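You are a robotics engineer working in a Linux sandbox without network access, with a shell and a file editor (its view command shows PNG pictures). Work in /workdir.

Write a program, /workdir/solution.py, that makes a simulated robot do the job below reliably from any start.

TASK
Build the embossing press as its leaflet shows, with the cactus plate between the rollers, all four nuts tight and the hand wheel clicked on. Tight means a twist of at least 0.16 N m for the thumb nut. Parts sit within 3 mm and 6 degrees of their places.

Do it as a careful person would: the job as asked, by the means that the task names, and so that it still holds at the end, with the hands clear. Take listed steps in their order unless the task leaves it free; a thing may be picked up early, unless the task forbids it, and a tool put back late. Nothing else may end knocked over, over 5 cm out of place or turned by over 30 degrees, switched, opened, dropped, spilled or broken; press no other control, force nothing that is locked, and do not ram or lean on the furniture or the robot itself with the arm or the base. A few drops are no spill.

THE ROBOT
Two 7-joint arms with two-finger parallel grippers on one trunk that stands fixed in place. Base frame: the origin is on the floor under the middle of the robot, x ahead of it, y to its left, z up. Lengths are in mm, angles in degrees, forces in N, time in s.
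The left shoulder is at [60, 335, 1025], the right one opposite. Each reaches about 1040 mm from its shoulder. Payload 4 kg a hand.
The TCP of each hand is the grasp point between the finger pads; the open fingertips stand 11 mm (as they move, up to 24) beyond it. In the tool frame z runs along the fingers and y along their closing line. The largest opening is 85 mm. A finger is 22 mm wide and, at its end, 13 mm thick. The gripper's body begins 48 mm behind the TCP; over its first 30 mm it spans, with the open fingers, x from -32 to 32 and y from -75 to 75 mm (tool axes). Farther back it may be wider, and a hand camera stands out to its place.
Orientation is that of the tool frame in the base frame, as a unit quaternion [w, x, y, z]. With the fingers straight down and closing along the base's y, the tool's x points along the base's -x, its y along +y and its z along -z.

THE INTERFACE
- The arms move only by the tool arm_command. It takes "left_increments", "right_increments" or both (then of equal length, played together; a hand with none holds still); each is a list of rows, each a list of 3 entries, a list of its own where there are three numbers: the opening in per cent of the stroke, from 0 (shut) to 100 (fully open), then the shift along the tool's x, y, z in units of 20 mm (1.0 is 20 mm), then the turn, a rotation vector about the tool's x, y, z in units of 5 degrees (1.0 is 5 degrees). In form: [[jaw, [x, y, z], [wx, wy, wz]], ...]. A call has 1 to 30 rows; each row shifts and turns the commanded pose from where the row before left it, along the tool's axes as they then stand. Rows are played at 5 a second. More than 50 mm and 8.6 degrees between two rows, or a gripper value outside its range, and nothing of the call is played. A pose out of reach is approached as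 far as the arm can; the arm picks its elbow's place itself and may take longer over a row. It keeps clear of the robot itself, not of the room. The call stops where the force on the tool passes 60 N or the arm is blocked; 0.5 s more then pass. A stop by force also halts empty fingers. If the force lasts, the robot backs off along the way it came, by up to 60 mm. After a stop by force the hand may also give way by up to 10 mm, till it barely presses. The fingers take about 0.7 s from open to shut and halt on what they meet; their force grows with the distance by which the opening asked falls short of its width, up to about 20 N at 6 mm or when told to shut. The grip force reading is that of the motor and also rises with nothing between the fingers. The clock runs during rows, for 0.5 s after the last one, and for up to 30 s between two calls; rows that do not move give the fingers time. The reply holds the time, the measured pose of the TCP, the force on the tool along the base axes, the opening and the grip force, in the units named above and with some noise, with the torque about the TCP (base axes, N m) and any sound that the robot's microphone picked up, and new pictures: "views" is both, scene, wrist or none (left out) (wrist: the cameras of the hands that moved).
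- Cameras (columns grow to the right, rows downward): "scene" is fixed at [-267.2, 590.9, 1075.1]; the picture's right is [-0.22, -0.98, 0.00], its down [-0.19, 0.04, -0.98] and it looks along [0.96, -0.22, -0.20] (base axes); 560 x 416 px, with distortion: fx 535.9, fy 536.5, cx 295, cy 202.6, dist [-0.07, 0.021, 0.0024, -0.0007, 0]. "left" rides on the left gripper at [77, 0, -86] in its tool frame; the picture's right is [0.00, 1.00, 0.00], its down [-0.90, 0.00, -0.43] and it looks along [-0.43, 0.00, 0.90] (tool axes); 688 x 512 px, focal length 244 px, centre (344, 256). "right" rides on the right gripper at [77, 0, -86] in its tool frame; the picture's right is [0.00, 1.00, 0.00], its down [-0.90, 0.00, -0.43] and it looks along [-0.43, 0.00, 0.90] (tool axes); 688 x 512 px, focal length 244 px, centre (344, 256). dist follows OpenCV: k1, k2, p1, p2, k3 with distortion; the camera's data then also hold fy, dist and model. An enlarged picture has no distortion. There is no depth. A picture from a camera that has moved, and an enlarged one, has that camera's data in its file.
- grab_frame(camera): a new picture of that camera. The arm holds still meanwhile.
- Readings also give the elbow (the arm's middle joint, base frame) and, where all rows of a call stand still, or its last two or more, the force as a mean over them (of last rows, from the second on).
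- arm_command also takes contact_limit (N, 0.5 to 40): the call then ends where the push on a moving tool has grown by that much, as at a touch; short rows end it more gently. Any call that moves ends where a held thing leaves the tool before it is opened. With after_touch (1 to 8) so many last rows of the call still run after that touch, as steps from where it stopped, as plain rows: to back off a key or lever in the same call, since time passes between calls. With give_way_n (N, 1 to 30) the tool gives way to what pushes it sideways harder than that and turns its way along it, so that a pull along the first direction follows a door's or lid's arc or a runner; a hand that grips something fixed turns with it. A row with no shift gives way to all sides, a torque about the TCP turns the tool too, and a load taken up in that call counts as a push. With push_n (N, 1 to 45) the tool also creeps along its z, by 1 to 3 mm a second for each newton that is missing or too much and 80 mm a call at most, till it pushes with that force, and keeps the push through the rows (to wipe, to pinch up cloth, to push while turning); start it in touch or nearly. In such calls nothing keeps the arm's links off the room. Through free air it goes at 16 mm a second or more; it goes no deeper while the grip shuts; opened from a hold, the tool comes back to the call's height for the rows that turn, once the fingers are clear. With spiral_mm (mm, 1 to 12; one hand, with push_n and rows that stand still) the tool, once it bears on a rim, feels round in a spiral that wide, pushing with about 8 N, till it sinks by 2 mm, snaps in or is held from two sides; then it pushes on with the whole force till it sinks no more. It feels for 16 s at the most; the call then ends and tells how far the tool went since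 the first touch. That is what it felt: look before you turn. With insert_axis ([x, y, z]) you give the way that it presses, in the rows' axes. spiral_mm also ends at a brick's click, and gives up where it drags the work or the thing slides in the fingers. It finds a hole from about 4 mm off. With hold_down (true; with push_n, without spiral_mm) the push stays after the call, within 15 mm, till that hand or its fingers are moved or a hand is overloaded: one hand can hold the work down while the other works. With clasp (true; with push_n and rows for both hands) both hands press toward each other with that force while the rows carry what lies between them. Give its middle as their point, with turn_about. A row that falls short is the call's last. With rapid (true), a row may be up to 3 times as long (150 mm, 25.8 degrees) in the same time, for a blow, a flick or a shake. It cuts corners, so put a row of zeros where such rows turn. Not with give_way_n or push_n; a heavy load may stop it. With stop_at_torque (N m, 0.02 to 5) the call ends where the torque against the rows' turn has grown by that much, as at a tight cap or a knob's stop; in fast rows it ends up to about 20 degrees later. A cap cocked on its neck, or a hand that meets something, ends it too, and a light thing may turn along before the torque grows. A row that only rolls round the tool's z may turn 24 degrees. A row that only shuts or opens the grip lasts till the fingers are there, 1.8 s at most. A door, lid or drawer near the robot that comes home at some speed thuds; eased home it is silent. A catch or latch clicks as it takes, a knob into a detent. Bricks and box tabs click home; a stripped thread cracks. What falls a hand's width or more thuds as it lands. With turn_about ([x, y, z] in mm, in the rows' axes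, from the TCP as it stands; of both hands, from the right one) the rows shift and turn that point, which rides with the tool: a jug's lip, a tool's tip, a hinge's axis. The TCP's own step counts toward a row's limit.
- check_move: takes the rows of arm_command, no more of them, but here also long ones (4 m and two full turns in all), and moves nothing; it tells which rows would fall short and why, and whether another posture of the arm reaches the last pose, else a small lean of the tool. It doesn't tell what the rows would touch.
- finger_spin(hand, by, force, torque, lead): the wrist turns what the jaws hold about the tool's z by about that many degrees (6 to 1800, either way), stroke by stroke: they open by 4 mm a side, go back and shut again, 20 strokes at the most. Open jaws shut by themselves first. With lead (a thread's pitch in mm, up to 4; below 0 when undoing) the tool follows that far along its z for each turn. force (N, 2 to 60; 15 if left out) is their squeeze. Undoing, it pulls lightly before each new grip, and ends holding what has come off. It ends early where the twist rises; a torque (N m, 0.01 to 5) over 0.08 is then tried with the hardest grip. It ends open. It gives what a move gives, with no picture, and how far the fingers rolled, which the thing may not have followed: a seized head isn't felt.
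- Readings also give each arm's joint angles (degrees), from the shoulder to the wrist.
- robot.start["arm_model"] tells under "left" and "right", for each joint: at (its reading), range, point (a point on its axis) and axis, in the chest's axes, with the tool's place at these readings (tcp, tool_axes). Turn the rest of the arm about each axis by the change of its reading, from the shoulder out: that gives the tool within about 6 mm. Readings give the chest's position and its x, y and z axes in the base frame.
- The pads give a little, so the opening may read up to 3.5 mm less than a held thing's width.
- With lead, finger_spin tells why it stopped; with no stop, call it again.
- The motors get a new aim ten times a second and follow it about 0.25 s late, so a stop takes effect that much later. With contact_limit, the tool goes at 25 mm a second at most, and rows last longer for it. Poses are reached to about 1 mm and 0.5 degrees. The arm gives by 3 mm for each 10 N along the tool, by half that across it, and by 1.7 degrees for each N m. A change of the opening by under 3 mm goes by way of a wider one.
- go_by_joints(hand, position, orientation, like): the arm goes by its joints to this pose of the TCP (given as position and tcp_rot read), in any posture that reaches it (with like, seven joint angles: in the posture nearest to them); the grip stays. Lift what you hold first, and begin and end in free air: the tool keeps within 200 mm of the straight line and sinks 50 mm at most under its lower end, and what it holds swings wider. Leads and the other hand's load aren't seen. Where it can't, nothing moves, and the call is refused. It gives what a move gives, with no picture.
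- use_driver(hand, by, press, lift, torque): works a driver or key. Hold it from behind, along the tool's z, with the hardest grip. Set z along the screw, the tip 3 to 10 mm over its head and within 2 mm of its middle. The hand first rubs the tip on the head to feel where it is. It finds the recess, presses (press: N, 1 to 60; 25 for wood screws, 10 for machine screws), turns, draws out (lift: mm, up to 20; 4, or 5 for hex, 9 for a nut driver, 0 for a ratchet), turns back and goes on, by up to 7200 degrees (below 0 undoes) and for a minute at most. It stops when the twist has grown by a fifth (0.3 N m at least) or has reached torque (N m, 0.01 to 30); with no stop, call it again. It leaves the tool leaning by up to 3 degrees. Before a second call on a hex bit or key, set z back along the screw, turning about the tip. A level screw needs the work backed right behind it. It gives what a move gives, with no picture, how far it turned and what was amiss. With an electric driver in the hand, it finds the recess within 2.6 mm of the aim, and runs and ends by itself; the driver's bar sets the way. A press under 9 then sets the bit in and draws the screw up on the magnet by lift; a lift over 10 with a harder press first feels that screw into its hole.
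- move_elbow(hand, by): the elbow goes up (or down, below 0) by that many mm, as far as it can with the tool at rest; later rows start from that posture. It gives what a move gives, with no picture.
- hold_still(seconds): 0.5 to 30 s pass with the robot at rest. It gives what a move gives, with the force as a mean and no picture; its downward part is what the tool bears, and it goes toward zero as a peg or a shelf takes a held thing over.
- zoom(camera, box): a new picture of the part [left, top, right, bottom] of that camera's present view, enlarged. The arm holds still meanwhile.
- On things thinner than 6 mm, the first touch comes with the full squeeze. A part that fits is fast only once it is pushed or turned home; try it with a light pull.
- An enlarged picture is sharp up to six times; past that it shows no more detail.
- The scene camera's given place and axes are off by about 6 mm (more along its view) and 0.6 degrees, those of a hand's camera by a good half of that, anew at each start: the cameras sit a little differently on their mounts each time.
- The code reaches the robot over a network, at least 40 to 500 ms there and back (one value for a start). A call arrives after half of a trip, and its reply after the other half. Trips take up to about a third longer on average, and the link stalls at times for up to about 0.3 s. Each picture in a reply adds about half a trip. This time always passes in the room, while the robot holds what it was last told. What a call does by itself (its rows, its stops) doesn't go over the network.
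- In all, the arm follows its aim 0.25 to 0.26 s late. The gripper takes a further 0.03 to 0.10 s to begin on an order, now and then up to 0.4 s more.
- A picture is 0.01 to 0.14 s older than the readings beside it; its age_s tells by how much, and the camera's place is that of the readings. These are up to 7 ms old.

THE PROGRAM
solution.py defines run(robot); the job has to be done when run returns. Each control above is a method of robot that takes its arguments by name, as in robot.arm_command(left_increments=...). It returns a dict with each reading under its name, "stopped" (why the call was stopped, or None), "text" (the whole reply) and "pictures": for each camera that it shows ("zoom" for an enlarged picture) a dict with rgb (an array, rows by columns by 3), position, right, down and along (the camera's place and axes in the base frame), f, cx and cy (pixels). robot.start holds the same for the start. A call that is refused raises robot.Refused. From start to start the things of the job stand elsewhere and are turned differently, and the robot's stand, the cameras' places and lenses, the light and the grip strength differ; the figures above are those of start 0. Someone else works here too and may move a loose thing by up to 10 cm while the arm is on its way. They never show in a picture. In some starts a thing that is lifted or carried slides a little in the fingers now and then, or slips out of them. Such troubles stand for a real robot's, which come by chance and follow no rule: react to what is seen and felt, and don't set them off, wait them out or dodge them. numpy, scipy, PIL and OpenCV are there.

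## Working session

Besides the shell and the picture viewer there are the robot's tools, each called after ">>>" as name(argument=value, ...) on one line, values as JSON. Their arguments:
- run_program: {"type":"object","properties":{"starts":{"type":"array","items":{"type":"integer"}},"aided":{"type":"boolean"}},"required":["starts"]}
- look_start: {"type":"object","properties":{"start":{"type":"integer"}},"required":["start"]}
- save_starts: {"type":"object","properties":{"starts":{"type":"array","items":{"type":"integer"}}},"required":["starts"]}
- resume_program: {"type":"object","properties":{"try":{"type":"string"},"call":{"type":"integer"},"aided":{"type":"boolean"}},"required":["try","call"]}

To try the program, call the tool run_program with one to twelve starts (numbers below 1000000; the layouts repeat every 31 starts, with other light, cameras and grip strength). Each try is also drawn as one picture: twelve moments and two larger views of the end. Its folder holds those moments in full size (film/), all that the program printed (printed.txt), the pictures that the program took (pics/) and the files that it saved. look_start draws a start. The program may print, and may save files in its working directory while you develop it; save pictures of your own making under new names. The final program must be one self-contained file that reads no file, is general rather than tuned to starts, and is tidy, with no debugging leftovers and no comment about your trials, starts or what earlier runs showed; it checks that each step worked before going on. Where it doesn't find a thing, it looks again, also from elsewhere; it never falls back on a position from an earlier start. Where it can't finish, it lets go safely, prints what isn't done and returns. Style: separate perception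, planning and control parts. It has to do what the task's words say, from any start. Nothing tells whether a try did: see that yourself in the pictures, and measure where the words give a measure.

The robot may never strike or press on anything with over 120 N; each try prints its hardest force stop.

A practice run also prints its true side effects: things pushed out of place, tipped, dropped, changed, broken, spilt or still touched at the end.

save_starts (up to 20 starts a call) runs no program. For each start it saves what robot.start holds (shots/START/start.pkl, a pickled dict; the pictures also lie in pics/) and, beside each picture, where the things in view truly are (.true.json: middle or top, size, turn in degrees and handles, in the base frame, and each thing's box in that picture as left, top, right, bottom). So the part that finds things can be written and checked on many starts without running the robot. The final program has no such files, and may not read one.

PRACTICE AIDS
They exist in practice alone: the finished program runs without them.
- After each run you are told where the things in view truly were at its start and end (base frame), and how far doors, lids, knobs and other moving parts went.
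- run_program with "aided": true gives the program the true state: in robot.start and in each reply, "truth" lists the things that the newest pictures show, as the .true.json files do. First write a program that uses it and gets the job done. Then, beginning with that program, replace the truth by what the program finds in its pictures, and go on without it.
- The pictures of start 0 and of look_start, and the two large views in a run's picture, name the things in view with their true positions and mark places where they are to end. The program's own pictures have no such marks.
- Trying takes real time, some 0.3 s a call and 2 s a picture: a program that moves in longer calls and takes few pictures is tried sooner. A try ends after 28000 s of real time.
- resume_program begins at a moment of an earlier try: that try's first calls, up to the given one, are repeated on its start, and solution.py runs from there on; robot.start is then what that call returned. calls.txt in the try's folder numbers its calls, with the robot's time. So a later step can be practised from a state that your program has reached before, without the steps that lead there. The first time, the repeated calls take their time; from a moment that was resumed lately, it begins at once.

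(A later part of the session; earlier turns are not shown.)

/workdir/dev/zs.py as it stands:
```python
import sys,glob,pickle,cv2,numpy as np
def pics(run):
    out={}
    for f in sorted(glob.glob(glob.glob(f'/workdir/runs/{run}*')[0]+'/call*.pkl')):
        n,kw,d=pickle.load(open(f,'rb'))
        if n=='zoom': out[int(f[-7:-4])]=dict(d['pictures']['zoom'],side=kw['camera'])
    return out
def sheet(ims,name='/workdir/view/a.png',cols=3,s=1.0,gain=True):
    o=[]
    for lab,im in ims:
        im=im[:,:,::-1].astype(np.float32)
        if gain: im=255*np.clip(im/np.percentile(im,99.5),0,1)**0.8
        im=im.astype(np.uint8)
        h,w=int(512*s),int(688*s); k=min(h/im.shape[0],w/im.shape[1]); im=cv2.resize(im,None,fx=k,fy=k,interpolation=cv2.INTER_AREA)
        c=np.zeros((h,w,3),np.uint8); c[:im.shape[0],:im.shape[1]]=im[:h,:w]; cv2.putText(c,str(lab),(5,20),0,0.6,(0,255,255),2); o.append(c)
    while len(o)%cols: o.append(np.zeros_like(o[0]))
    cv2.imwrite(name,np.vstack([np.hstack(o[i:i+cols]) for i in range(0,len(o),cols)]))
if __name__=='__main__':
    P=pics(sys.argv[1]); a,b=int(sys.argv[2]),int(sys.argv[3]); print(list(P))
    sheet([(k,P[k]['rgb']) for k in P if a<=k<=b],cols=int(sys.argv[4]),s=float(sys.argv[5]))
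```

```bash
cd /workdir; cat src/30_scene.py
```

```text
# ======================================================================================
# Perception: what lies where
# ======================================================================================

def ramp(values, low, high):
    return np.clip((values - low) / (high - low), 0, 1).astype(np.float32)


def blur(image, sigma):
    return cv2.GaussianBlur(image, (0, 0), sigma)


def grown(mask, pixels):
    return cv2.dilate(mask, np.ones((2 * round(pixels) + 1,) * 2, np.uint8))


def depth_within(mask):
    return cv2.distanceTransform(np.asarray(mask, np.uint8), cv2.DIST_L2, 3)


def opened(mask, radius):
    """What is left of a mask when all that is thinner than a disc is taken away."""
    return depth_within(depth_within(mask) < radius) <= radius


def closed(mask, radius):
    return ~opened(~mask, radius)


def chroma(view):
    """How much redder and bluer than green each pixel is, and how bright it is, all as logarithms."""
    log = np.log(blur(view.rgb.astype(np.float32), 1.0) + 4)
    return log[..., ::2] - log[..., 1:2], log[..., 1]


def grey_tint(tints, light, candidates, guess, within):
    """The tint that the grey bench has in a picture, near a guess, and the pixels that were taken for it."""
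    grey = (abs(tints - guess).max(2) < within) & (candidates > 0)
    if grey.sum() < 2000:
        return guess, np.ones_like(grey)
    plain = grey & (light >= np.percentile(light[grey][::7], 40))
    return np.median(tints[plain][::7], axis=0), grey


class Colours:
    """For each colour of the kit, how much each pixel of a view looks like it beside the grey bench."""

    def __init__(self, view, bench):
        tints, light = chroma(view)
        neutral, grey = grey_tint(tints, light, bench, view.tint, 0.11)
        red, blue = np.moveaxis(tints - neutral, 2, 0)
        light = light - self.bench_light(view, light, grey & (abs(blue - red) < 0.06))
        tint = np.maximum(abs(red), abs(blue))
        self.green = ramp(np.maximum(red, blue), -0.08, -0.16)
        self.masks = {
            "gold": ramp(blue, -0.33, -0.45) * ramp(red, 0.04, 0.1) * ramp(red, 0.62, 0.52),
            "wood": ramp(blue, -0.11, -0.17) * ramp(blue, -0.45, -0.35) * ramp(red, 0.09, 0.13) * ramp(red, 0.36, 0.28),
            "red": ramp(red, 0.4, 0.55) * ramp(blue, 0.1, 0.0) * ramp(blue, -0.5, -0.35),
            "black": ramp(light, -0.75, -1.05) * ramp(tint, 0.3, 0.2),
            "slate": (ramp(light, -0.1, -0.25) * ramp(light, -1.2, -0.95) * ramp(blue - red, 0.02, 0.07)
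                      * ramp(tint, 0.2, 0.15)),
            "steel": ramp(light, -0.9, -0.6) * ramp(tint, 0.16, 0.11),
            "bare": ramp(abs(light), 0.45, 0.3) * ramp(tint, 0.09, 0.06),
            "cream": np.maximum(ramp(light + 3 * (red - blue), 0.25, 0.4) * ramp(tint, 0.19, 0.15), self.green),
        }
        dx, dy = (cv2.Sobel(view.log, cv2.CV_32F, *order) / 8 for order in ((1, 0), (0, 1)))
        xx, yy, xy = (np.einsum("ijk,ijk->ij", a, b) for a, b in ((dx, dx), (dy, dy), (dx, dy)))
        self.grain = np.dstack([xx - yy, 2 * xy]) / (xx + yy + 0.03 ** 2)[..., None]

    @staticmethod
    def bench_light(view, light, grey):
        """The bare bench's brightness all over the picture, shade included."""
        cell = 16
        small = np.where(grey, light, np.nan)[cell // 2::cell, cell // 2::cell]
        reach = int(np.clip(65 / view.bench_pixel / cell, 3, 14))
        padded = np.pad(small, reach, constant_values=np.nan)
        windows = np.sort(np.lib.stride_tricks.sliding_window_view(padded, (2 * reach + 1,) * 2)
                          .reshape(*small.shape, -1), axis=2)
        counts = np.isfinite(windows).sum(2, keepdims=True)
        local = np.take_along_axis(windows, (0.6 * counts).astype(int), 2)[..., 0]
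        local = np.where(counts[..., 0] > 5, local, np.median(light[grey] if grey.any() else light))
        return cv2.resize(blur(local.astype(np.float32), 1.0), tuple(view.size))


def find_leaflets(views):
    """The leaflets in their row at the back, found by the step from grey to white at their feet and sides."""
    def evidence(height, inside, *outside):
        """For each cell, how clearly the paper begins at a height on a leaflet that has its foot there."""
        steps = []
        for view in views:
            points = feet + (0, 0.577 * height, height)
            light = [view.sample(view.log, points + offset, np.nan).min(2) for offset in (inside, *outside)]
            step = ramp(light[0] - np.max(light[1:], 0), 0.03, 0.22) - 0.3
            steps.append(np.where(view.sample(view.clear, points) > 0.9, step, np.nan))
        return np.nansum(steps, 0) / np.maximum(np.isfinite(steps).sum(0), 1)

    cell, half = 3.0, 70
    xs, ys = np.meshgrid(np.arange(-1100, 600, cell), np.arange(125, 230, cell))
    feet = np.stack([xs, ys, 0 * xs], -1)
    score = 2 * cv2.blur(evidence(0, 3 * Y, -3 * Y, -12 * Y), (2 * half + 1, 1))
    for sign, height in itertools.product(SIGNS, range(10, 90, 15)):
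        score += np.roll(evidence(height, 4 * sign * X, -4 * sign * X, -9 * sign * X), sign * half, axis=1) / 6
    score[xs + half * cell > BENCH_RIGHT] = 0
    leaflets = []
    while score.max() > 0.3:
        peak = np.unravel_index(score.argmax(), score.shape)
        edges = max((fit(LEAFLET.shape, pose(feet[peak]) @ turn(Z, yaw), views, (8, 5, 3), (5, 4, 0.1, 0.1, 0.1, 2))
                     for yaw in (0, -3, 3)), key=lambda found: found.support)
        note("   leaflet", show(edges.place), score[peak], edges.support)
        leaflets += [edges.place] if edges.support > 0.55 else []
        score[(abs(xs - xs[peak]) < 2 * half * cell) | (ys > ys[peak] + 12)] = 0
    return leaflets


def resting_turns(kind, rest):
    """The orientations in which to look for a thing that rests in a certain way."""
    low, high = kind.headings
    if kind.round_axis is not None and abs(kind.round_axis @ rest) > 0.5:
        high = low + 1
    elif kind is PLATE or any(abs(axis @ rest) > 0.5 for axis in kind.flips):
        high = low + 180
    step = float(np.clip(400 / kind.radius, 3, 15))
    return [rotation(a * Z) @ upright(rest) for a in np.arange(low, high, step)]


def match(kind, view, layers, seed, height, turns):
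    """Slides the thing's outline, at each orientation, over the picture round a pixel.

    The layers hold the thing's colour and the direction of the picture's edges. Gives pairs of a
    score and a pose, the best first.
    """
    origin = view.cast(seed, height)
    scale = min(1.0, view.pixel_size(origin) / max(0.9, kind.radius / 36))
    half = int(1.2 * kind.radius / view.pixel_size(origin) * scale) + 5
    slide = half * 2 // 3
    side = 2 * (half + slide) + 1
    warp = np.array([[3 * scale, 0, 0], [0, 3 * scale, 0]], float)
    warp[:, 2] = 3 * (half + slide - seed * scale) + 1
    window = cv2.warpAffine(layers, warp, (3 * side,) * 2, borderValue=(0.45, 0, 0))
    window = cv2.resize(window, (side, side), interpolation=cv2.INTER_AREA)
    window[..., 1:] = 2 * blur(window[..., 1:], 1.0)
    found = []
    for axes in turns:
        place = pose(origin, axes)
        polygons = [(polygon - seed) * scale + half for polygon in view.outline(kind.shape, place, kind.colour)]
        inside = paint(polygons, (2 * half + 1,) * 2)
        rim = (grown(inside, 4) - grown(inside, 1)) * (kind.colour != "steel")
        template = np.zeros((*inside.shape, 3), np.float32)
        template[..., 0] = 0.7 * inside / (inside.sum() + 1) - 0.3 * rim / (rim.sum() + 1)
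        points, tangents = kind.shape.edges(apply(inverse(place), view.eye))
        pixels = view.project(apply(place, points))
        dx, dy = unit(view.project(apply(place, points + 0.1 * tangents)) - pixels).T
        u, v = np.clip(np.round((pixels - seed) * scale + half), 0, 2 * half).astype(int).T
        np.add.at(template[..., 1:], (v, u), np.stack([dy * dy - dx * dx, -2 * dx * dy], 1) * 0.6 / (len(u) + 1))
        _, score, _, peak = cv2.minMaxLoc(cv2.matchTemplate(window, template, cv2.TM_CCORR))
        found.append((score, pose(view.cast(seed + (np.array(peak) - slide) / scale, origin[2]), axes)))
    return sorted(found, key=lambda pair: -pair[0])


@dataclass(eq=False)
class Thing:
    """A thing at a place. The score tells how well the pictures bear it out, and pixel how sharp they were."""
    kind: Kind
    place: np.ndarray
    score: float = 1.0
    pixel: float = 0.0
    failures: int = 0

    @property
    def position(self):
        return self.place[:3, 3]

    @property
    def cloud(self):
        return apply(self.place, self.kind.shape.cloud)

    @property
    def face(self):
        """The one of its axes, either way round, that points most nearly up."""
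        return max((sign * axis for axis in self.place[:3, :3].T for sign in SIGNS), key=lambda axis: axis[2])

    @property
    def is_suspect(self):
        return self.failures >= 2

    def is_at(self, place, distance, degrees):
        apart = difference(self.kind.nearest(self.place, place), place)
        return apart[0] < distance and apart[1] < degrees

    def lies_on(self, other):
        """Whether a part of this thing is right above the other."""
        local = apply(inverse(other.place), self.cloud)
        below = apply(inverse(other.place), other.position - 1e4 * Z)
        return other.kind.shape.hides(local, below, margin=-1.0).sum() > 5 and self.position[2] > other.position[2]


def by_score(thing):
    return thing.score


class Scene:
    """The press with the parts seated in it, the things found lying about, and a plan of the bench top."""

    PASSABLE, GOOD = 0.5, 0.72
    CELL = 3.0

    def __init__(self):
        self.seated = {}
        self.things = []
        xs, ys = np.meshgrid(np.arange(-490, BENCH_RIGHT, self.CELL), np.arange(BENCH_FRONT, BENCH_BACK, self.CELL))
        self.cells = np.stack([xs, ys, 0 * xs], -1)
        self.bare = np.zeros(xs.shape, bool)
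        self.wood = np.zeros(xs.shape, bool)

    def all(self, kind):
        """The things of a kind, the best-founded first."""
        return sorted((thing for thing in self.things if thing.kind is kind), key=by_score, reverse=True)

    def drop(self, things):
        self.things = [thing for thing in self.things if thing not in things]

    def loose_parts(self, but=None):
        return [thing for thing in self.things if thing.kind in PARTS and thing is not but]

    def everything(self):
        return [*self.seated.values(), *self.things]

    def solids(self, without=()):
        """The frame and the things on the bench, as pairs of a shape and a pose."""
        things = [thing for thing in self.everything() if thing not in without]
        return [(FRAME, np.eye(4))] + [(thing.kind.shape, thing.place) for thing in things]

    def solid_clouds(self, without=()):
        return [apply(place, shape.cloud) for shape, place in self.solids(without)]

    def clouds(self, without=()):
        """Points on all that stands on the bench. Where tall things haven't been found yet, they fill the room."""
        clouds = self.solid_clouds(without)
        clouds += [self.cells[self.wood] + height * Z for height in (3, 11)]
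        leaflets = [leaflet.position[0] for leaflet in self.all(LEAFLET)]
        unknown = [(UNKNOWN_LEFT, self.all(BOARD)), (UNKNOWN_BACK_LEFT, min(leaflets, default=0) < -400),
                   (UNKNOWN_BACK, max(leaflets, default=-400) > -400)]
        return clouds + [shape.cloud for shape, found in unknown if not found]

    def hidden(self, points, eye, without=()):
        """The share of the points that things hide from an eye."""
        hidden = np.zeros(len(points), bool)
        for shape, place in self.solids(without):
            if shape in (FRAME, LEAFLET.shape, BOARD.shape):
                hidden |= shape.hides(apply(inverse(place), points), apply(inverse(place), eye))
        return hidden.mean()

    def free_spots(self, radius, without=()):
        """Well-spaced points of bare bench with so much room round them, each with the room that it has."""
        free = np.pad(self.bare & ~self.wood, 1)
        for shape, place in self.solids(without):
            corners = (apply(place, shape.corners) - self.cells[0, 0])[:, :2] / self.CELL + 1
            free &= paint([cv2.convexHull(corners.astype(np.float32))[:, 0]], free.shape[::-1]) == 0
        room = depth_within(free)[1:-1, 1:-1] * self.CELL
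        spots = []
        while room.max() > radius:
            peak = np.unravel_index(room.argmax(), room.shape)
            spots.append((self.cells[peak], room[peak]))
            room[np.linalg.norm(self.cells - self.cells[peak], axis=2) < 30] = 0
        return spots

    def blockers(self, views, point, radius):
        """The solids that may hide something round a point."""
        def in_the_way(view, corners):
            pixels, reach = view.project(corners) - view.project(point), radius / view.pixel_size(point)
            return (pixels.max(0) > -reach).all() and (pixels.min(0) < reach).all()

        return [(shape, place) for shape, place in self.solids()
                if any(in_the_way(view, apply(place, shape.corners)) for view in views)]

    def bench_pixels(self, view):
        """The pixels that show the bench top or what lies on it."""
        pixels = np.stack(np.meshgrid(*[np.arange(0, n, 4) + 1.5 for n in view.size]), -1)
        x, y, _ = np.moveaxis(view.cast(pixels, 0), 2, 0)
        on_top = (x > self.cells[0, 0, 0]) & (x < BENCH_RIGHT) & (y > BENCH_FRONT + 3) & (y < BENCH_BACK)
        mask = cv2.resize(on_top.astype(np.float32), tuple(view.size), interpolation=cv2.INTER_NEAREST) * view.clear
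        return mask * (1 - covered(view, [(LEAFLET.shape, leaflet.place) for leaflet in self.all(LEAFLET)]))

    def cast_of(self, views):
        """The colour cast of the camera that took some wide views of the bench."""
        tints = [grey_tint(*chroma(view), self.bench_pixels(view), np.zeros(2), 0.22)[0] for view in views]
        return np.median(tints, axis=0)

    def colours(self, view):
        if view.colours is None:
            view.colours = Colours(view, self.bench_pixels(view))
        return view.colours

    def fill(self, kind, place, view, blockers):
        """How much of the thing's outline has its colour, and what share of it the view can show."""
        polygons = view.outline(kind.shape, place, kind.colour)
        low, high = np.vstack(polygons).min(0), np.vstack(polygons).max(0)
        stride = (high - low).max() / 24 + 1e-6
        rows, columns = np.nonzero(paint([(polygon - low) / stride for polygon in polygons], (25, 25)))
        points = view.cast(low + stride * np.stack([columns, rows], 1), place[2, 3])
        colour = view.sample(self.colours(view).masks[kind.colour], points)
        shown = view.sample(view.clear, points) > 0.9
        for shape, other in blockers:
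            local = inverse(other)
            shown &= (colour > 0.5) | ~shape.hides(apply(local, points), apply(local, view.eye), margin=0.5)
        return float(colour[shown].sum() / (shown.sum() + 1e-6)), float(shown.mean())

    def has_room(self, thing):
        """Whether a thing could be where it is without sinking into the bench or the press."""
        points = thing.cloud[::5]
        press = self.solids(self.things) if length(thing.position[:2]) < 130 + thing.kind.radius else []
        sunk = sum(shape.encloses(apply(inverse(place), points), 2).mean() for shape, place in press)
        return sunk < 0.08 and thing.kind.lowest(thing.place) > -2.5

    def rated(self, kind, guess, views, reaches, slack, blockers):
        result = fit(kind.shape, guess, views, reaches, slack, blockers=blockers)
        fills, shown = np.array([self.fill(kind, result.place, view, blockers) for view in views]).T
        fill = fills @ shown / (shown.sum() + 1e-6)
        thing = Thing(kind, result.place, pixel=views[0].pixel_size(result.place[:3, 3]))
        thing.score = result.support * min(1.0, fill / 0.75) * min(1.0, 0.5 + shown.max()) * self.has_room(thing)
        return thing

    def lying(self, kind, guess, views, blockers):
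        """Fits a thing that rests in one of its usual ways, if the guess is near one."""
        rests = sorted(kind.rests, key=lambda rest: abs(guess[2, 3] - rest[1]))
        for (up, height), same in itertools.product(rests, kind.symmetries):
            axis = (guess @ same)[:3, :3] @ up
            if angle(axis, Z) < 9 and abs(guess[2, 3] - height) < 4:
                start = pose(views[0].slide(guess[:3, 3], height), rotation(swing(axis, Z)) @ guess[:3, :3])
                return self.rated(kind, start, views, (max(3, kind.radius / 10), 2, 1), LEVEL, blockers)
        return None

    def leaning(self, kind, guess, views, blockers):
        """Fits a thing at any height and tilt near the guess."""
        reaches = (max(4, kind.radius / 9), 3, 1.5, 1)
        best = self.rated(kind, guess, views, reaches, FREE, blockers)
        axes = [unit(axis * [1, 1, 0]) for axis in kind.squared(guess)[:3, :3].T if abs(axis[2]) < 0.6]
        for degrees, enough in ((0, 0.88), (14, 0.88), (30, 0.82), (48, 0.78))[:2 + len(views)]:
            for lean in [sign * degrees * axis for axis in axes for sign in SIGNS] if degrees else [0 * Z]:
                if best.score > enough:
                    return best
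                start = pose(guess[:3, 3], rotation(lean) @ guess[:3, :3])
                floor = start[2, 3] - kind.lowest(start) + (0 if degrees else 12)
                start[:3, 3] = views[0].slide(start[:3, 3], max(floor, start[2, 3] * (kind.lowest(guess) > 25)))
                best = max(best, self.rated(kind, start, views, reaches, FREE, blockers), key=by_score)
        return best

    def locate(self, kind, guess, views, flat=None):
        """Fits a thing near a guess, as resting in a usual way unless the pictures speak against it."""
        blockers = self.blockers(views, guess[:3, 3], 1.3 * kind.radius)
        best = flat = flat or self.lying(kind, guess, views, blockers)
        if not flat or kind is not BOARD and flat.score < (0.93 if kind in (FEED_TABLE, PLATE, CAP_BAR) else 0.8):
            free = self.leaning(kind, flat.place if flat else guess, views, blockers)
            flat = max(filter(None, (flat, self.lying(kind, free.place, views, blockers))), key=by_score, default=None)
            best = flat if flat and flat.score > free.score - (0.05 if len(views) > 1 else 0.12) else free
        if kind.near_flip is not None:
            turned_over = kind.squared(best.place) @ turn(kind.near_flip, 180)
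            flipped = self.rated(kind, turned_over, views, (3, 2, 1), LEVEL if best is flat else FREE, blockers)
            bias = {NUT: 0.1, BLOCK: 0.05}.get(kind, 0) * round(best.place[2, 2])
            best = flipped if flipped.score > best.score + bias else best
        best.place = moved(best.place, max(0.0, -kind.lowest(best.place)) * Z)
        return best

    def seeds(self, kind, view, anywhere):
        """Yields pixels near which an unknown thing of the kind may lie, with the layers for matching."""
        colours, pixel = self.colours(view), view.bench_pixel
        bench, tried = self.bench_pixels(view), np.zeros(view.size[::-1], np.uint8)
        known = None
        for _ in range(12):
            if known != len(self.things):
                known = len(self.things)
                alike = [(thing.kind.shape, thing.place) for thing in self.everything()
                         if kind.colour in thing.kind.shape.colours or thing.kind is BOARD and kind is not FEED_TABLE]
                free = bench * (1 - grown(covered(view, alike), 1.5 / pixel))
                colour = colours.masks[kind.colour] * free
                patches = colour > 0.5
                if kind is STEEL_ROLLER and anywhere:
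                    patches &= closed(patches & (np.linalg.norm(colours.grain, axis=2) > 0.4), 16 / pixel)
                elif kind is STEEL_ROLLER:
                    patches &= closed(colours.masks["wood"] > 0.5, 20 / pixel)
                patches = opened(closed(patches, (20 if kind is BOARD else 3) / pixel), kind.girth / 2 / pixel)
                if not patches.any():
                    return
                density = cv2.blur(patches.astype(np.float32), (round(kind.radius / pixel),) * 2)
                weight = cv2.blur(density, (9, 9)) * patches
                unknown = np.maximum(covered(view, self.solids()), 1 - view.clear) * (colour < 0.5)
                layers = np.dstack([colour + 0.45 * unknown, colours.grain * free[..., None]])
            _, strength, _, seed = cv2.minMaxLoc(weight * (1 - tried))
            if strength < 0.15:
                return
            cv2.circle(tried, seed, round(0.9 * kind.radius / pixel), 1, -1)
            yield np.array(seed, float), layers

    def search(self, kind, views, anywhere=False):
        """Adds the things of a kind that the first view shows and that aren't known yet.

        They are looked for on the bench and in their holders or, with anywhere, also on top of the press.
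        """
        for seed, layers in self.seeds(kind, views[0], anywhere):
            floors = [floor for floor in PRESS_FLOORS if (abs(views[0].cast(seed, floor)[:2]) < (115, 70)).all()]
            found = [self.find_on(floor, kind, views, layers, seed) for floor in [0] + floors * anywhere]
            best = max(filter(None, found), key=by_score, default=None)
            if best and best.score > 0.25:
                self.add(self.locate(kind, best.place, views, best))

    def find_on(self, floor, kind, views, layers, seed):
        """The best fit of a thing that rests on a floor at some height, near a pixel of the first view; or None."""
        best = None
        for up, height in kind.rests:
            found = match(kind, views[0], layers, seed, floor + height, resting_turns(kind, up))
            blockers = self.blockers(views, found[0][1][:3, 3], 1.3 * kind.radius)
            for score, guess in found[:2]:
                if score > max(0.6, found[0][0] - 0.04):
                    thing = (self.rated(kind, guess, views, (9, 5, 3, 1.5, 1), FREE, blockers) if floor
                             else self.lying(kind, guess, views, blockers))
                    best = thing if best is None or thing.score > best.score + 0.05 else best
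            note("   seed", kind.name, seed, floor, round(found[0][0], 2), best and round(best.score, 2))
            if found[0][0] < 0.45 or best and best.score > self.GOOD:
                break
        return best

    def add(self, new):
        """Enters a thing unless a better-founded one of its colour takes its room; worse ones are dropped."""
        rivals = [thing for thing in self.things if thing.kind.colour == new.kind.colour
                  and length(thing.position - new.position) < 0.9 * min(thing.kind.radius, new.kind.radius)]
        if new.score > self.PASSABLE and all(thing.score < new.score for thing in rivals):
            note("   new", new.kind.name, show(new.place), round(new.score, 2))
            self.drop(rivals)
            self.things.append(new)

    def review(self, thing, views):
        """Corrects a known thing by new views that show it well enough. A doubtful one is taken off the list
        and given back, so that a search may find something better there."""
        self.things.remove(thing)
        blockers = self.blockers(views, thing.position, 1.3 * thing.kind.radius)
        fills, shown = np.array([self.fill(thing.kind, thing.place, view, blockers) for view in views]).T
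        sharper = views[0].pixel_size(thing.position) < 1.3 * thing.pixel
        if shown.min() > 0.6 and (sharper or fills.max() < 0.6 or thing.score < self.GOOD):
            gone = Thing(thing.kind, thing.place, score=0.0)
            again = self.locate(thing.kind, thing.place, views) if fills.max() > 0.3 else gone
            note("   review", thing.kind.name, show(again.place), round(thing.score, 2), round(again.score, 2), fills)
            if len(views) > 1 or again.score > thing.score - 0.1 or again.score < 0.8 * self.PASSABLE:
                thing.place, thing.score, thing.pixel = again.place, again.score, again.pixel
            if thing.score < self.GOOD:
                return thing
        self.things.append(thing)
        return None

    def chart(self, views):
        """Enters in the plan where the views show bare bench and where a wooden holder."""
        wood, through = np.zeros((2, *self.wood.shape), bool)
        for view in views:
            masks = self.colours(view).masks
            bench = self.bench_pixels(view) * (1 - grown(covered(view, self.solids()), 2 / view.bench_pixel))
            seen = {name: opened(masks[name] * bench > 0.5, 2.5 / view.bench_pixel).astype(np.float32)
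                    for name in ("bare", "wood")}
            self.bare |= view.sample(seen["bare"], self.cells) > 0.5
            wood |= view.sample(seen["wood"], self.cells + 8 * Z) > 0.5
            through |= view.sample(seen["bare"], self.cells + 5 * Z) > 0.5
        self.wood = (self.wood | wood) & ~through

    def update(self, views, sought=None):
        """Checks the known parts against new views, drops those that have gone or are there twice, and adds new ones.

        A kind that is sought is looked for first, and also where it isn't usually found. A thing that
        has failed again and again may be a false one, and doesn't keep others of its kind off the list.
        """
        for kind in sorted(PARTS, key=lambda kind: kind is not sought):
            doubtful = [self.review(thing, views) for thing in self.all(kind)]
            self.drop([twin for thing, twin in itertools.combinations(self.all(kind), 2)
                       if length(thing.position - twin.position) < kind.radius / 2])
            room = kind.count - sum(step.kind is kind for step in self.seated)
            room += sum(thing.is_suspect for thing in self.all(kind))
            if sum(thing.score > self.GOOD for thing in self.all(kind)) < room:
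                self.search(kind, views, anywhere=kind is sought)
            for thing in filter(None, doubtful):
                self.add(thing)
            self.drop(self.all(kind)[room:])
        self.chart(views)

    def right_way_round(self, plate, views):
        """The plate's pose with the cacti's tops toward its +y: their arms are on that side of its middle line."""
        u, v = np.meshgrid(np.arange(-84, 85.0), np.arange(-22, 23.0))
        points = apply(plate.place, np.stack([u, v, 0 * u + 3], -1))
        green = sum(view.sample(self.colours(view).green * view.clear, points) for view in views)
        arms = (abs(abs(u) - 80) < 3) | (abs(abs(u) - 54) < 3)
        balance = (green * arms * np.sign(v) * (abs(abs(v) - 7) < 5)).sum() / (green[arms].sum() + 1)
        note("plate balance", balance, green.sum())
        return plate.place if balance > 0 else plate.place @ turn(Z, 180)

    def recheck(self, thing, view):
        """Fits the thing to one more view, near its known place and at the known height and tilt."""
        slack = (4, 4, 0.3, 0.3, 0.3, 3)
        return fit(thing.kind.shape, thing.place, [view], (5, 2.5, 1), slack, blockers=self.solids([thing]))

    def press_offset(self, view, extra):
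        """Where a view shows the press, which should be at the origin. extra are solids that may hide it."""
        found = fit(FRAME, np.eye(4), [view], (4, 2, 1), PRESS_SLACK, blockers=self.solids()[1:] + extra)
        note("press", show(found.place), found.support, found.count)
        return found.place if found.support > 0.35 and found.count >= 25 else np.eye(4)

    def shows_seated(self, step, views):
        """Whether views show the edges and the colour of a step's part in its seat; None if they show too little."""
        kind, blockers = step.kind, self.solids([self.seated.get(step)])
        evidence = edges = 0
        for view in views:
            seat = self.press_offset(view, [(kind.shape, step.seat)]) @ step.seat
            seen = fit(kind.shape, seat, [view], (4, 2, 1), SEAT_SLACK, blockers=blockers)
            fill, _ = self.fill(kind, seen.place, view, blockers)
            evidence += seen.count * (seen.support + 0.5 * min(fill, 0.6)) * Thing(kind, seen.place).is_at(seat, 5, 7)
            edges += seen.count
        note("SEAT", step.name, show(inverse(seat) @ seen.place), evidence / (edges + 1e-6), edges) if views else None
        return bool(evidence > 0.75 * edges) if edges > 20 else None

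    def is_built_in(self, thing, step):
        """Whether a thing lies at the height of a step's seat and under seated parts, so that it can't be lifted."""
        at_height = abs(thing.position[2] - step.seat[2, 3]) < 3
        return at_height and any(part.lies_on(thing) for part in self.seated.values())

    def measure_seated(self, step, views):
        """Corrects the place of a seated part that is free to slide, by views of the press. Gives the part."""
        part = self.seated[step]
        guess = moved(step.seat, (part.position - step.seat[:3, 3]) * [1, 1, 0])
        for view in views:
            view.pose = inverse(self.press_offset(view, [])) @ view.pose
        seen = fit(step.kind.shape, guess, views, (9, 5, 2.5, 1.5, 1), LEVEL, blockers=self.solids([part]))
        note("MEASURED", step.name, show(seen.place), seen.support, seen.count)
        if seen.support > 0.5:
            part.place, part.score = seen.place, seen.support
        return part
```

```bash
cd /workdir; cat src/65_lookout.py; cat dev/s.py dev/v.py dev/lib.py
```

```text
# ======================================================================================
# Control: looking round
# ======================================================================================

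ZONES = [((0, 10), (190, 145)), ((260, -20), (135, 115)), ((280, 190), (115, 130)),
         ((-300, -15), (170, 115)), ((-300, 190), (130, 140))]
BOARD_ZONE = ((-400, 0), (90, 115))
PRESS_TOP = np.array(list(itertools.product((-60, 60), (-48, 48), (30, 96))))


def patch(centre, half):
    """A grid of points over a level rectangle."""
    return np.array([(centre[0] + s * half[0], centre[1] + t * half[1], 0)
                     for s in (-1, -0.5, 0, 0.5, 1) for t in (-1, -0.5, 0, 0.5, 1)])


def around(thing, margin):
    """Points that take in a thing with a margin round it."""
    corners = thing.kind.shape.corners
    box = apply(thing.place, list(itertools.product(*zip(corners.min(0), corners.max(0)))))
    return box + margin * unit((box - thing.position) * [1, 1, 0])


class Lookout:
    """Takes the hands' cameras to where they are needed, and keeps the scene up to date."""

    def __init__(self, robot):
        self.robot = robot
        self.scene = Scene()
        self.arms = [Arm(robot, side) for side in SHOULDERS]
        self.sightings = []

    def obstacles(self):
        return Obstacles(self.scene.clouds())

    def first_views(self):
        """Yields sets of views from where the robot stands: those of the start, then with the wrists rolled."""
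        pictures = dict(self.robot.start["pictures"])
        for roll in (0, 70, -140):
            for arm in self.arms if roll else ():
                arm.move(arm.aim @ turn(Z, roll), contact_limit=6)
                pictures[arm.side] = self.robot.grab_frame(camera=arm.side)["pictures"][arm.side]
            overview = View(pictures["scene"], self.arms[0].base @ camera_pose(pictures["scene"]))
            yield [arm.view(pictures[arm.side]) for arm in self.arms] + [overview]

    def find_press(self):
        """Finds the frame roughly, and puts the arm that is nearer to it first."""
        for views in self.first_views():
            press = find_frame(views, self.arms[0].base)
            if press is not None:
                self.rebase(press)
                self.arms.sort(key=lambda arm: arm.distance(np.zeros(3)))
                return
        raise Trouble("the press's frame can't be found")

    def rebase(self, press):
        for arm in self.arms:
            if not arm.calibrated:
                arm.rebase(press)
        for arm, other in itertools.permutations(self.arms):
            arm.beside = rest_of_robot(other)

    def engage(self, arm):
        """Gets the other arm out of the way, and makes sure that this one's camera is calibrated."""
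        for other in self.arms:
            if other is not arm:
                self.park(other)
        if not arm.calibrated:
            self.calibrate(arm)

    def ready(self, arms):
        """Yields those of the arms that can be engaged, each when it is."""
        for arm in arms:
            try:
                self.engage(arm)
            except Trouble as trouble:
                print(trouble)
            else:
                yield arm

    def park(self, arm):
        if not arm.parked:
            if arm.load or not any(arm.travel(tool, self.obstacles()) for tool in parking_poses(arm)[:4]):
                raise Trouble(f"the {arm.side} arm finds no way to its rest")
            arm.parked = True

    def look(self, arm, points, distance, earlier=(), wish=None, frame=None):
        """A view of the points, or None if the arm can't get one. The picture takes in the frame points too."""
        obstacles = self.obstacles()
        for tool in itertools.islice(viewpoints(arm, points, distance, obstacles, self.scene.hidden, earlier, wish), 8):
            if arm.travel(tool, obstacles):
                return arm.zoom(points if frame is None else frame)
        return None

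    def calibrate(self, arm):
        """Finds the frame's pose, and the camera's seat and colour cast, from views of the frame at several rolls."""
        def wish(roll, side):
            def cost(tools, posture):
                cameras = tools @ CAMERA
                bearing = dot(unit(40 * Z - cameras[:, :3, 3]), cameras[:, :3, 0])
                return abs(posture.roll - roll) / 2 + 40 * abs(bearing - 0.5 * side)
            return cost

        eyes, top = [], apply(shift(z=40), patch((0, 0), (90, 45)))
        for distance, enough in ((240, 0.66), (270, 0.62), (220, 0.58)):
            if not self.arms[0].calibrated:
                view = self.look(arm, patch((0, 0), (150, 100)), distance + 60, eyes)
                press = view and find_frame([view], arm.base)
                self.rebase(np.eye(4) if press is None else press)
            views, sense = [], 1 if arm.joints[6] > 0 else -1
            for roll, side in ((80, 0), (20, 1), (-20, -1), (-80, 0)):
                view = self.look(arm, top, distance, eyes[-1:], wish(sense * roll, side), FRAME.corners)
                if view:
                    views.append(view)
                    eyes.append(view.eye)
            if len(views) > 1:
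                found = find_mount(views, self.scene.solids()[1:])
                note("calibration", arm.side, self.scene.cast_of(views), show(found.place), show(found.mount), found.support, found.count)
                if found.support > enough:
                    self.rebase(found.place)
                    arm.mount, arm.tint, arm.calibrated = arm.mount @ found.mount, self.scene.cast_of(views), True
                    return
        raise Trouble(f"the {arm.side} camera gets no clear view of the frame")

    def glance(self, arm, points, distance, frame=None):
        """A view of the points from a side that they haven't been seen from, or None."""
        target = points.mean(0)
        earlier = [eye for eye, seen in self.sightings if length(seen - target) < 25]
        view = self.look(arm, points, distance, earlier[-5:], frame=frame)
        if view:
            self.sightings.append((view.eye, target))
        return view

    def zone_view(self, centre, half, distance):
        arms = self.ready(arm for arm in self.arms if arm.distance(centre) < 1100)
        return first_of(self.glance(arm, patch(centre, half), distance) for arm in arms)

    def survey(self):
        """Looks over the whole bench for the tall things and the parts."""
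        self.engage(self.arms[0])
        views = []
        for zones in (ZONES, ZONES[2::2], ZONES[::2]):
            views += filter(None, (self.zone_view(*zone, 390) for zone in zones))
            leaflets = find_leaflets(views)
            if len(leaflets) >= LEAFLET.count:
                break
        self.scene.things += [Thing(LEAFLET, place) for place in leaflets]
        for view in views:
            self.scene.search(BOARD, [view])
        for _ in range(3):
            view = not self.scene.all(BOARD) and self.zone_view(*BOARD_ZONE, 390)
            if view:
                self.scene.search(BOARD, [view])
        for view in views:
            self.scene.update([view])
        note("survey", *[f"\n  {thing.kind.name} {show(thing.place)} {thing.score:.2f}" for thing in self.scene.things])

    def hunt(self, kind, near):
        """Looks for a missing part, first round a point and then zone by zone; gives it, or None."""
        known = self.scene.all(kind)
        zones = sorted(ZONES, key=lambda zone: length(near[:2] - zone[0]))
        for centre, half in [(near[:2], (125, 125))] * 2 + zones * 2:
            view = self.zone_view(centre, half, 340)
            if view:
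                self.scene.update([view], sought=kind)
                new = [thing for thing in self.scene.all(kind) if thing not in known]
                if new:
                    return max(new, key=by_score)
        return None

    def inspect(self, thing):
        """Looks closely at a thing from two sides. Gives it as it is found then, or None if it isn't there."""
        kind, point, thing.pixel = thing.kind, thing.position.copy(), np.inf
        for arm in self.ready(sorted(self.arms, key=lambda arm: max(arm.distance(point), 860))):
            views = [self.glance(arm, around(thing, 8), 150 + kind.radius, around(thing, 45)) for _ in range(2)]
            views = list(filter(None, views))
            if views:
                self.scene.update(views, sought=kind)
                found = min(self.scene.all(kind), key=lambda other: length(other.position - point), default=None)
                if found is None or length(found.position - point) > kind.radius + 15:
                    return None
                if kind is PLATE:
                    found.place = self.scene.right_way_round(found, views)
                found.failures = max(found.failures, thing.failures)
                note("inspected", show(found.place), found.score)
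                return found
        raise Trouble(f"no camera can be brought near the {kind.name}")

    def press_views(self):
        """Views of the press from three sides."""
        self.engage(self.arms[0])
        return list(filter(None, (self.glance(self.arms[0], PRESS_TOP, 220, FRAME.corners) for _ in range(3))))

    def missing_from_press(self, steps):
        """Those of the steps whose parts new views don't show in their seats."""
        views = self.press_views()
        return [step for step in steps if self.scene.shows_seated(step, views) is False]
import sys,glob,re
run=sys.argv[1]; d=sorted(glob.glob(f'/workdir/runs/{run}' if '_' in run else f'/workdir/runs/*_start{run}'))[-1]
L=open(d+'/log.txt').read().split('\n'); pat=sys.argv[2] if len(sys.argv)>2 else None; lim=int(sys.argv[3]) if len(sys.argv)>3 else 60
on=pat is None; n=0; out=[]
for l in L:
    m=re.match(r'#(\d+) (\w+)',l)
    if m:
        n=int(m[1]); x=re.search(r' j6 [-\d.]+ (.+)$',l)
        if not x: continue
        t=x[1].replace('; the commanded pose is now the measured one','')
        t=re.sub(r'( \| )?(stops so far.*?\d N|hardest press of.*?\d N|stops so far: \d+)','',t).strip(' |')
        if not t or 'changed by as much as was asked' in t and 'heard' not in t: continue
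        if re.fullmatch(r'stopped: contact.*|.*touch.*',t) and 'heard' not in t and 'left the' not in t and m[2]=='arm_command' and len(t)<120: continue
        l=f'{m[2]} {t}'
    if l.startswith('STEP') and pat: on=bool(re.search(pat,l))
    if not on or l.startswith(('   seed','   new','   review','route','press','Trace','  ')) and not l.startswith('   slid') or not l: continue
    l=re.sub(r'-?\d+\.\d{3,}',lambda m:f'{float(m[0]):.2f}',l).replace('-0.0 ','0 ').replace('.0 ',' ').replace('.0]',']')
    out.append(f'{n} {l}'[:230])
print('\n'.join(out[:lim]))
import sys; sys.path.insert(0,'/workdir/dev')
from lib import *
V=views(sys.argv[1]); ids=[i for i in V if any(int(a.split('-')[0])<=i<=int(a.split('-')[-1]) for a in sys.argv[2].split(','))]
ov='-n' not in sys.argv; n=len(ids); cols=1 if n==1 else 2 if n in(2,4) else 3 if n<=9 else 4 if n<=12 else 6
sheet([(i,draw(V[i],[(FRAME,np.eye(4))]+[(k.shape,p) for k,p in V[i].items] if ov else [],hand=ov,r=14)) for i in ids],cols=cols,s={1:1.4,2:1.15,3:.85,4:.66,6:.45}[cols],gain=False); print(ids)
import glob,sys,pickle,json,os,time
_src=''.join(open(f).read() for f in sorted(glob.glob('/workdir/src/*.py')))
open('/tmp/_sol.py','w').write(_src)
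exec(compile(_src,'/tmp/_sol.py','exec'))
sys.path.insert(0,'/workdir/dev')
from zs import sheet
np.set_printoptions(precision=2,suppress=True,linewidth=170)
def qpose(d,s):
    q=d[s+'_tcp_rot']; return pose(d[s+'_position'],Rotation.from_quat([*q[1:],q[0]]).as_matrix())
def given(p): return pose(p['position'],Rotation.from_matrix(np.array([p[k] for k in ('right','down','along')]).T).as_matrix())
def bright(rgb):
    im=rgb.astype(np.float32); return np.ascontiguousarray((255*np.clip(im/np.percentile(im,99.5),0,1)**.8).astype(np.uint8))
def draw(view,items,im=None,hand=False,col=(255,0,255),r=12):
    im=bright(view.rgb) if im is None else im
    for shape,place in items:
        P,_=shape.edges(apply(inverse(place),view.eye))
        for u in view.project(apply(place,P)):
            if abs(u).max()<3000: cv2.circle(im,tuple(np.round(u*16).astype(int).tolist()),r,col,-1,cv2.LINE_AA,4)
    if hand:
        c,_=cv2.findContours((view.clear<.5).astype(np.uint8),cv2.RETR_LIST,cv2.CHAIN_APPROX_NONE); cv2.drawContours(im,c,-1,(0,255,0),1)
    return im
def show(T): return np.r_[T[:3,3],Rotation.from_matrix(T[:3,:3]).as_euler('ZYX',degrees=True)].round(2)
def truth(s):
    th={}
    for c in ['scene','left','right']:
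        for t in json.load(open(f'/workdir/shots/{s%31}/pics/000_{c}.true.json'))['things']:
            th[(t['name'],tuple(t.get('centre',t.get('top',[]))))]=t
    return th
def note(*a): pass
def rdir(run): return sorted(glob.glob(f'/workdir/runs/{run}' if '_' in str(run) else f'/workdir/runs/*_start{run}'))[-1]
def calls(run):
    out={}
    for f in sorted(glob.glob(rdir(run)+'/call*.pkl')):
        n,kw,d=pickle.load(open(f,'rb'))
        for p in (d.get('pictures') or {}).values():
            if p['rgb'].ndim<3: p['rgb']=cv2.imdecode(p['rgb'],1)
        out[int(f.split('call')[-1][:-4])]=(n,kw,d)
    return out
def old_views(run,F,mounts={}):
    out={}
    for i,(n,kw,d) in calls(run).items():
        if 'left_position' in d: last=d
        if n in('zoom','grab_frame') and kw['camera']!='scene':
            s=kw['camera']; p=list(d['pictures'].values())[0]; m=mounts.get(s,np.eye(4)); out[i]=View(p,inverse(F)@given(p)@m,CAMERA@m,last[s+'_finger_gap'])
    return out
def views(run):
    out={}
    for f in sorted(glob.glob(rdir(run)+'/view*.pkl')):
        p,cam,mount,gap,items=pickle.load(open(f,'rb')); p['rgb']=cv2.imdecode(p['rgb'],1); v=View(p,cam,mount,gap,p.get('tint',np.zeros(2)))
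        K={k.name:k for k in PARTS+[LEAFLET,BOARD]}; v.items=[(K[n],P) for n,P in items]; out[int(f.split('view')[-1][:-4])]=v
    return out
exec('def _state('+open('/workdir/dev/log.py').read().split('def _state(')[1])
class Dummy: _n=0
def state(run,n=None):
    fs=sorted(glob.glob(rdir(run)+'/state*.pkl'),key=lambda f:int(f.split('state')[-1][:-4])); f=fs[-1] if n is None else [f for f in fs if int(f.split('state')[-1][:-4])<=n][-1]
    return restore(Dummy(),pickle.load(open(f,'rb')))
def crop(v,p,r,n=360,items=(),gam=.6):
    p=np.array(p,float); c=v.project(p[None])[0]; s=n/2/(r/v.pixel_size(p))
    M=np.array([[s,0,n/2-s*c[0]],[0,s,n/2-s*c[1]]]); im=(255*np.clip(v.rgb/np.percentile(v.rgb,92),0,1)**gam).astype(np.uint8)
    im=cv2.warpAffine(im,M,(n,n),flags=cv2.INTER_CUBIC)
    for shape,place in items:
        P,_=shape.edges(apply(inverse(place),v.eye))
        for u in v.project(apply(place,P))@M[:,:2].T+M[:,2]:
            if abs(u).max()<3000: cv2.circle(im,tuple(np.round(u*16).astype(int).tolist()),20,(255,0,255),-1,cv2.LINE_AA,4)
    return im
def grid(ims,cols=4):
    n=max(im.shape[0] for _,im in ims); m=max(im.shape[1] for _,im in ims); out=np.zeros((-(-len(ims)//cols)*n,min(cols,len(ims))*m,3),np.uint8)
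    for k,(t,im) in enumerate(ims):
        im=im.copy(); cv2.putText(im,str(t),(3,14),0,.5,(255,255,0),1); out[k//cols*n:,k%cols*m:][:im.shape[0],:im.shape[1]]=im
    cv2.imwrite('/workdir/view/a.png',out[...,::-1])
def sees(v,p,m=20):
    p=np.array(p,float); c=v.project(p[None])[0]; return v.pixel_size(p)>0 and (c>m).all() and (c<v.size-m).all() and v.sample(v.clear,p[None])[0]>.9
def base_of(run,V=None,C=None,side=None):
    V=V or views(run); C=C or calls(run); out=[]
    for i in sorted(V)[-8:]:
        s=C[i][1]['camera']; d=next(C[j][2] for j in range(i,0,-1) if 'left_position' in C[j][2]); out.append(V[i].pose@inverse(V[i].mount)@inverse(qpose(d,s)))
    return pose(np.mean([o[:3,3] for o in out],0),Rotation.from_matrix([o[:3,:3] for o in out]).mean().as_matrix())
```

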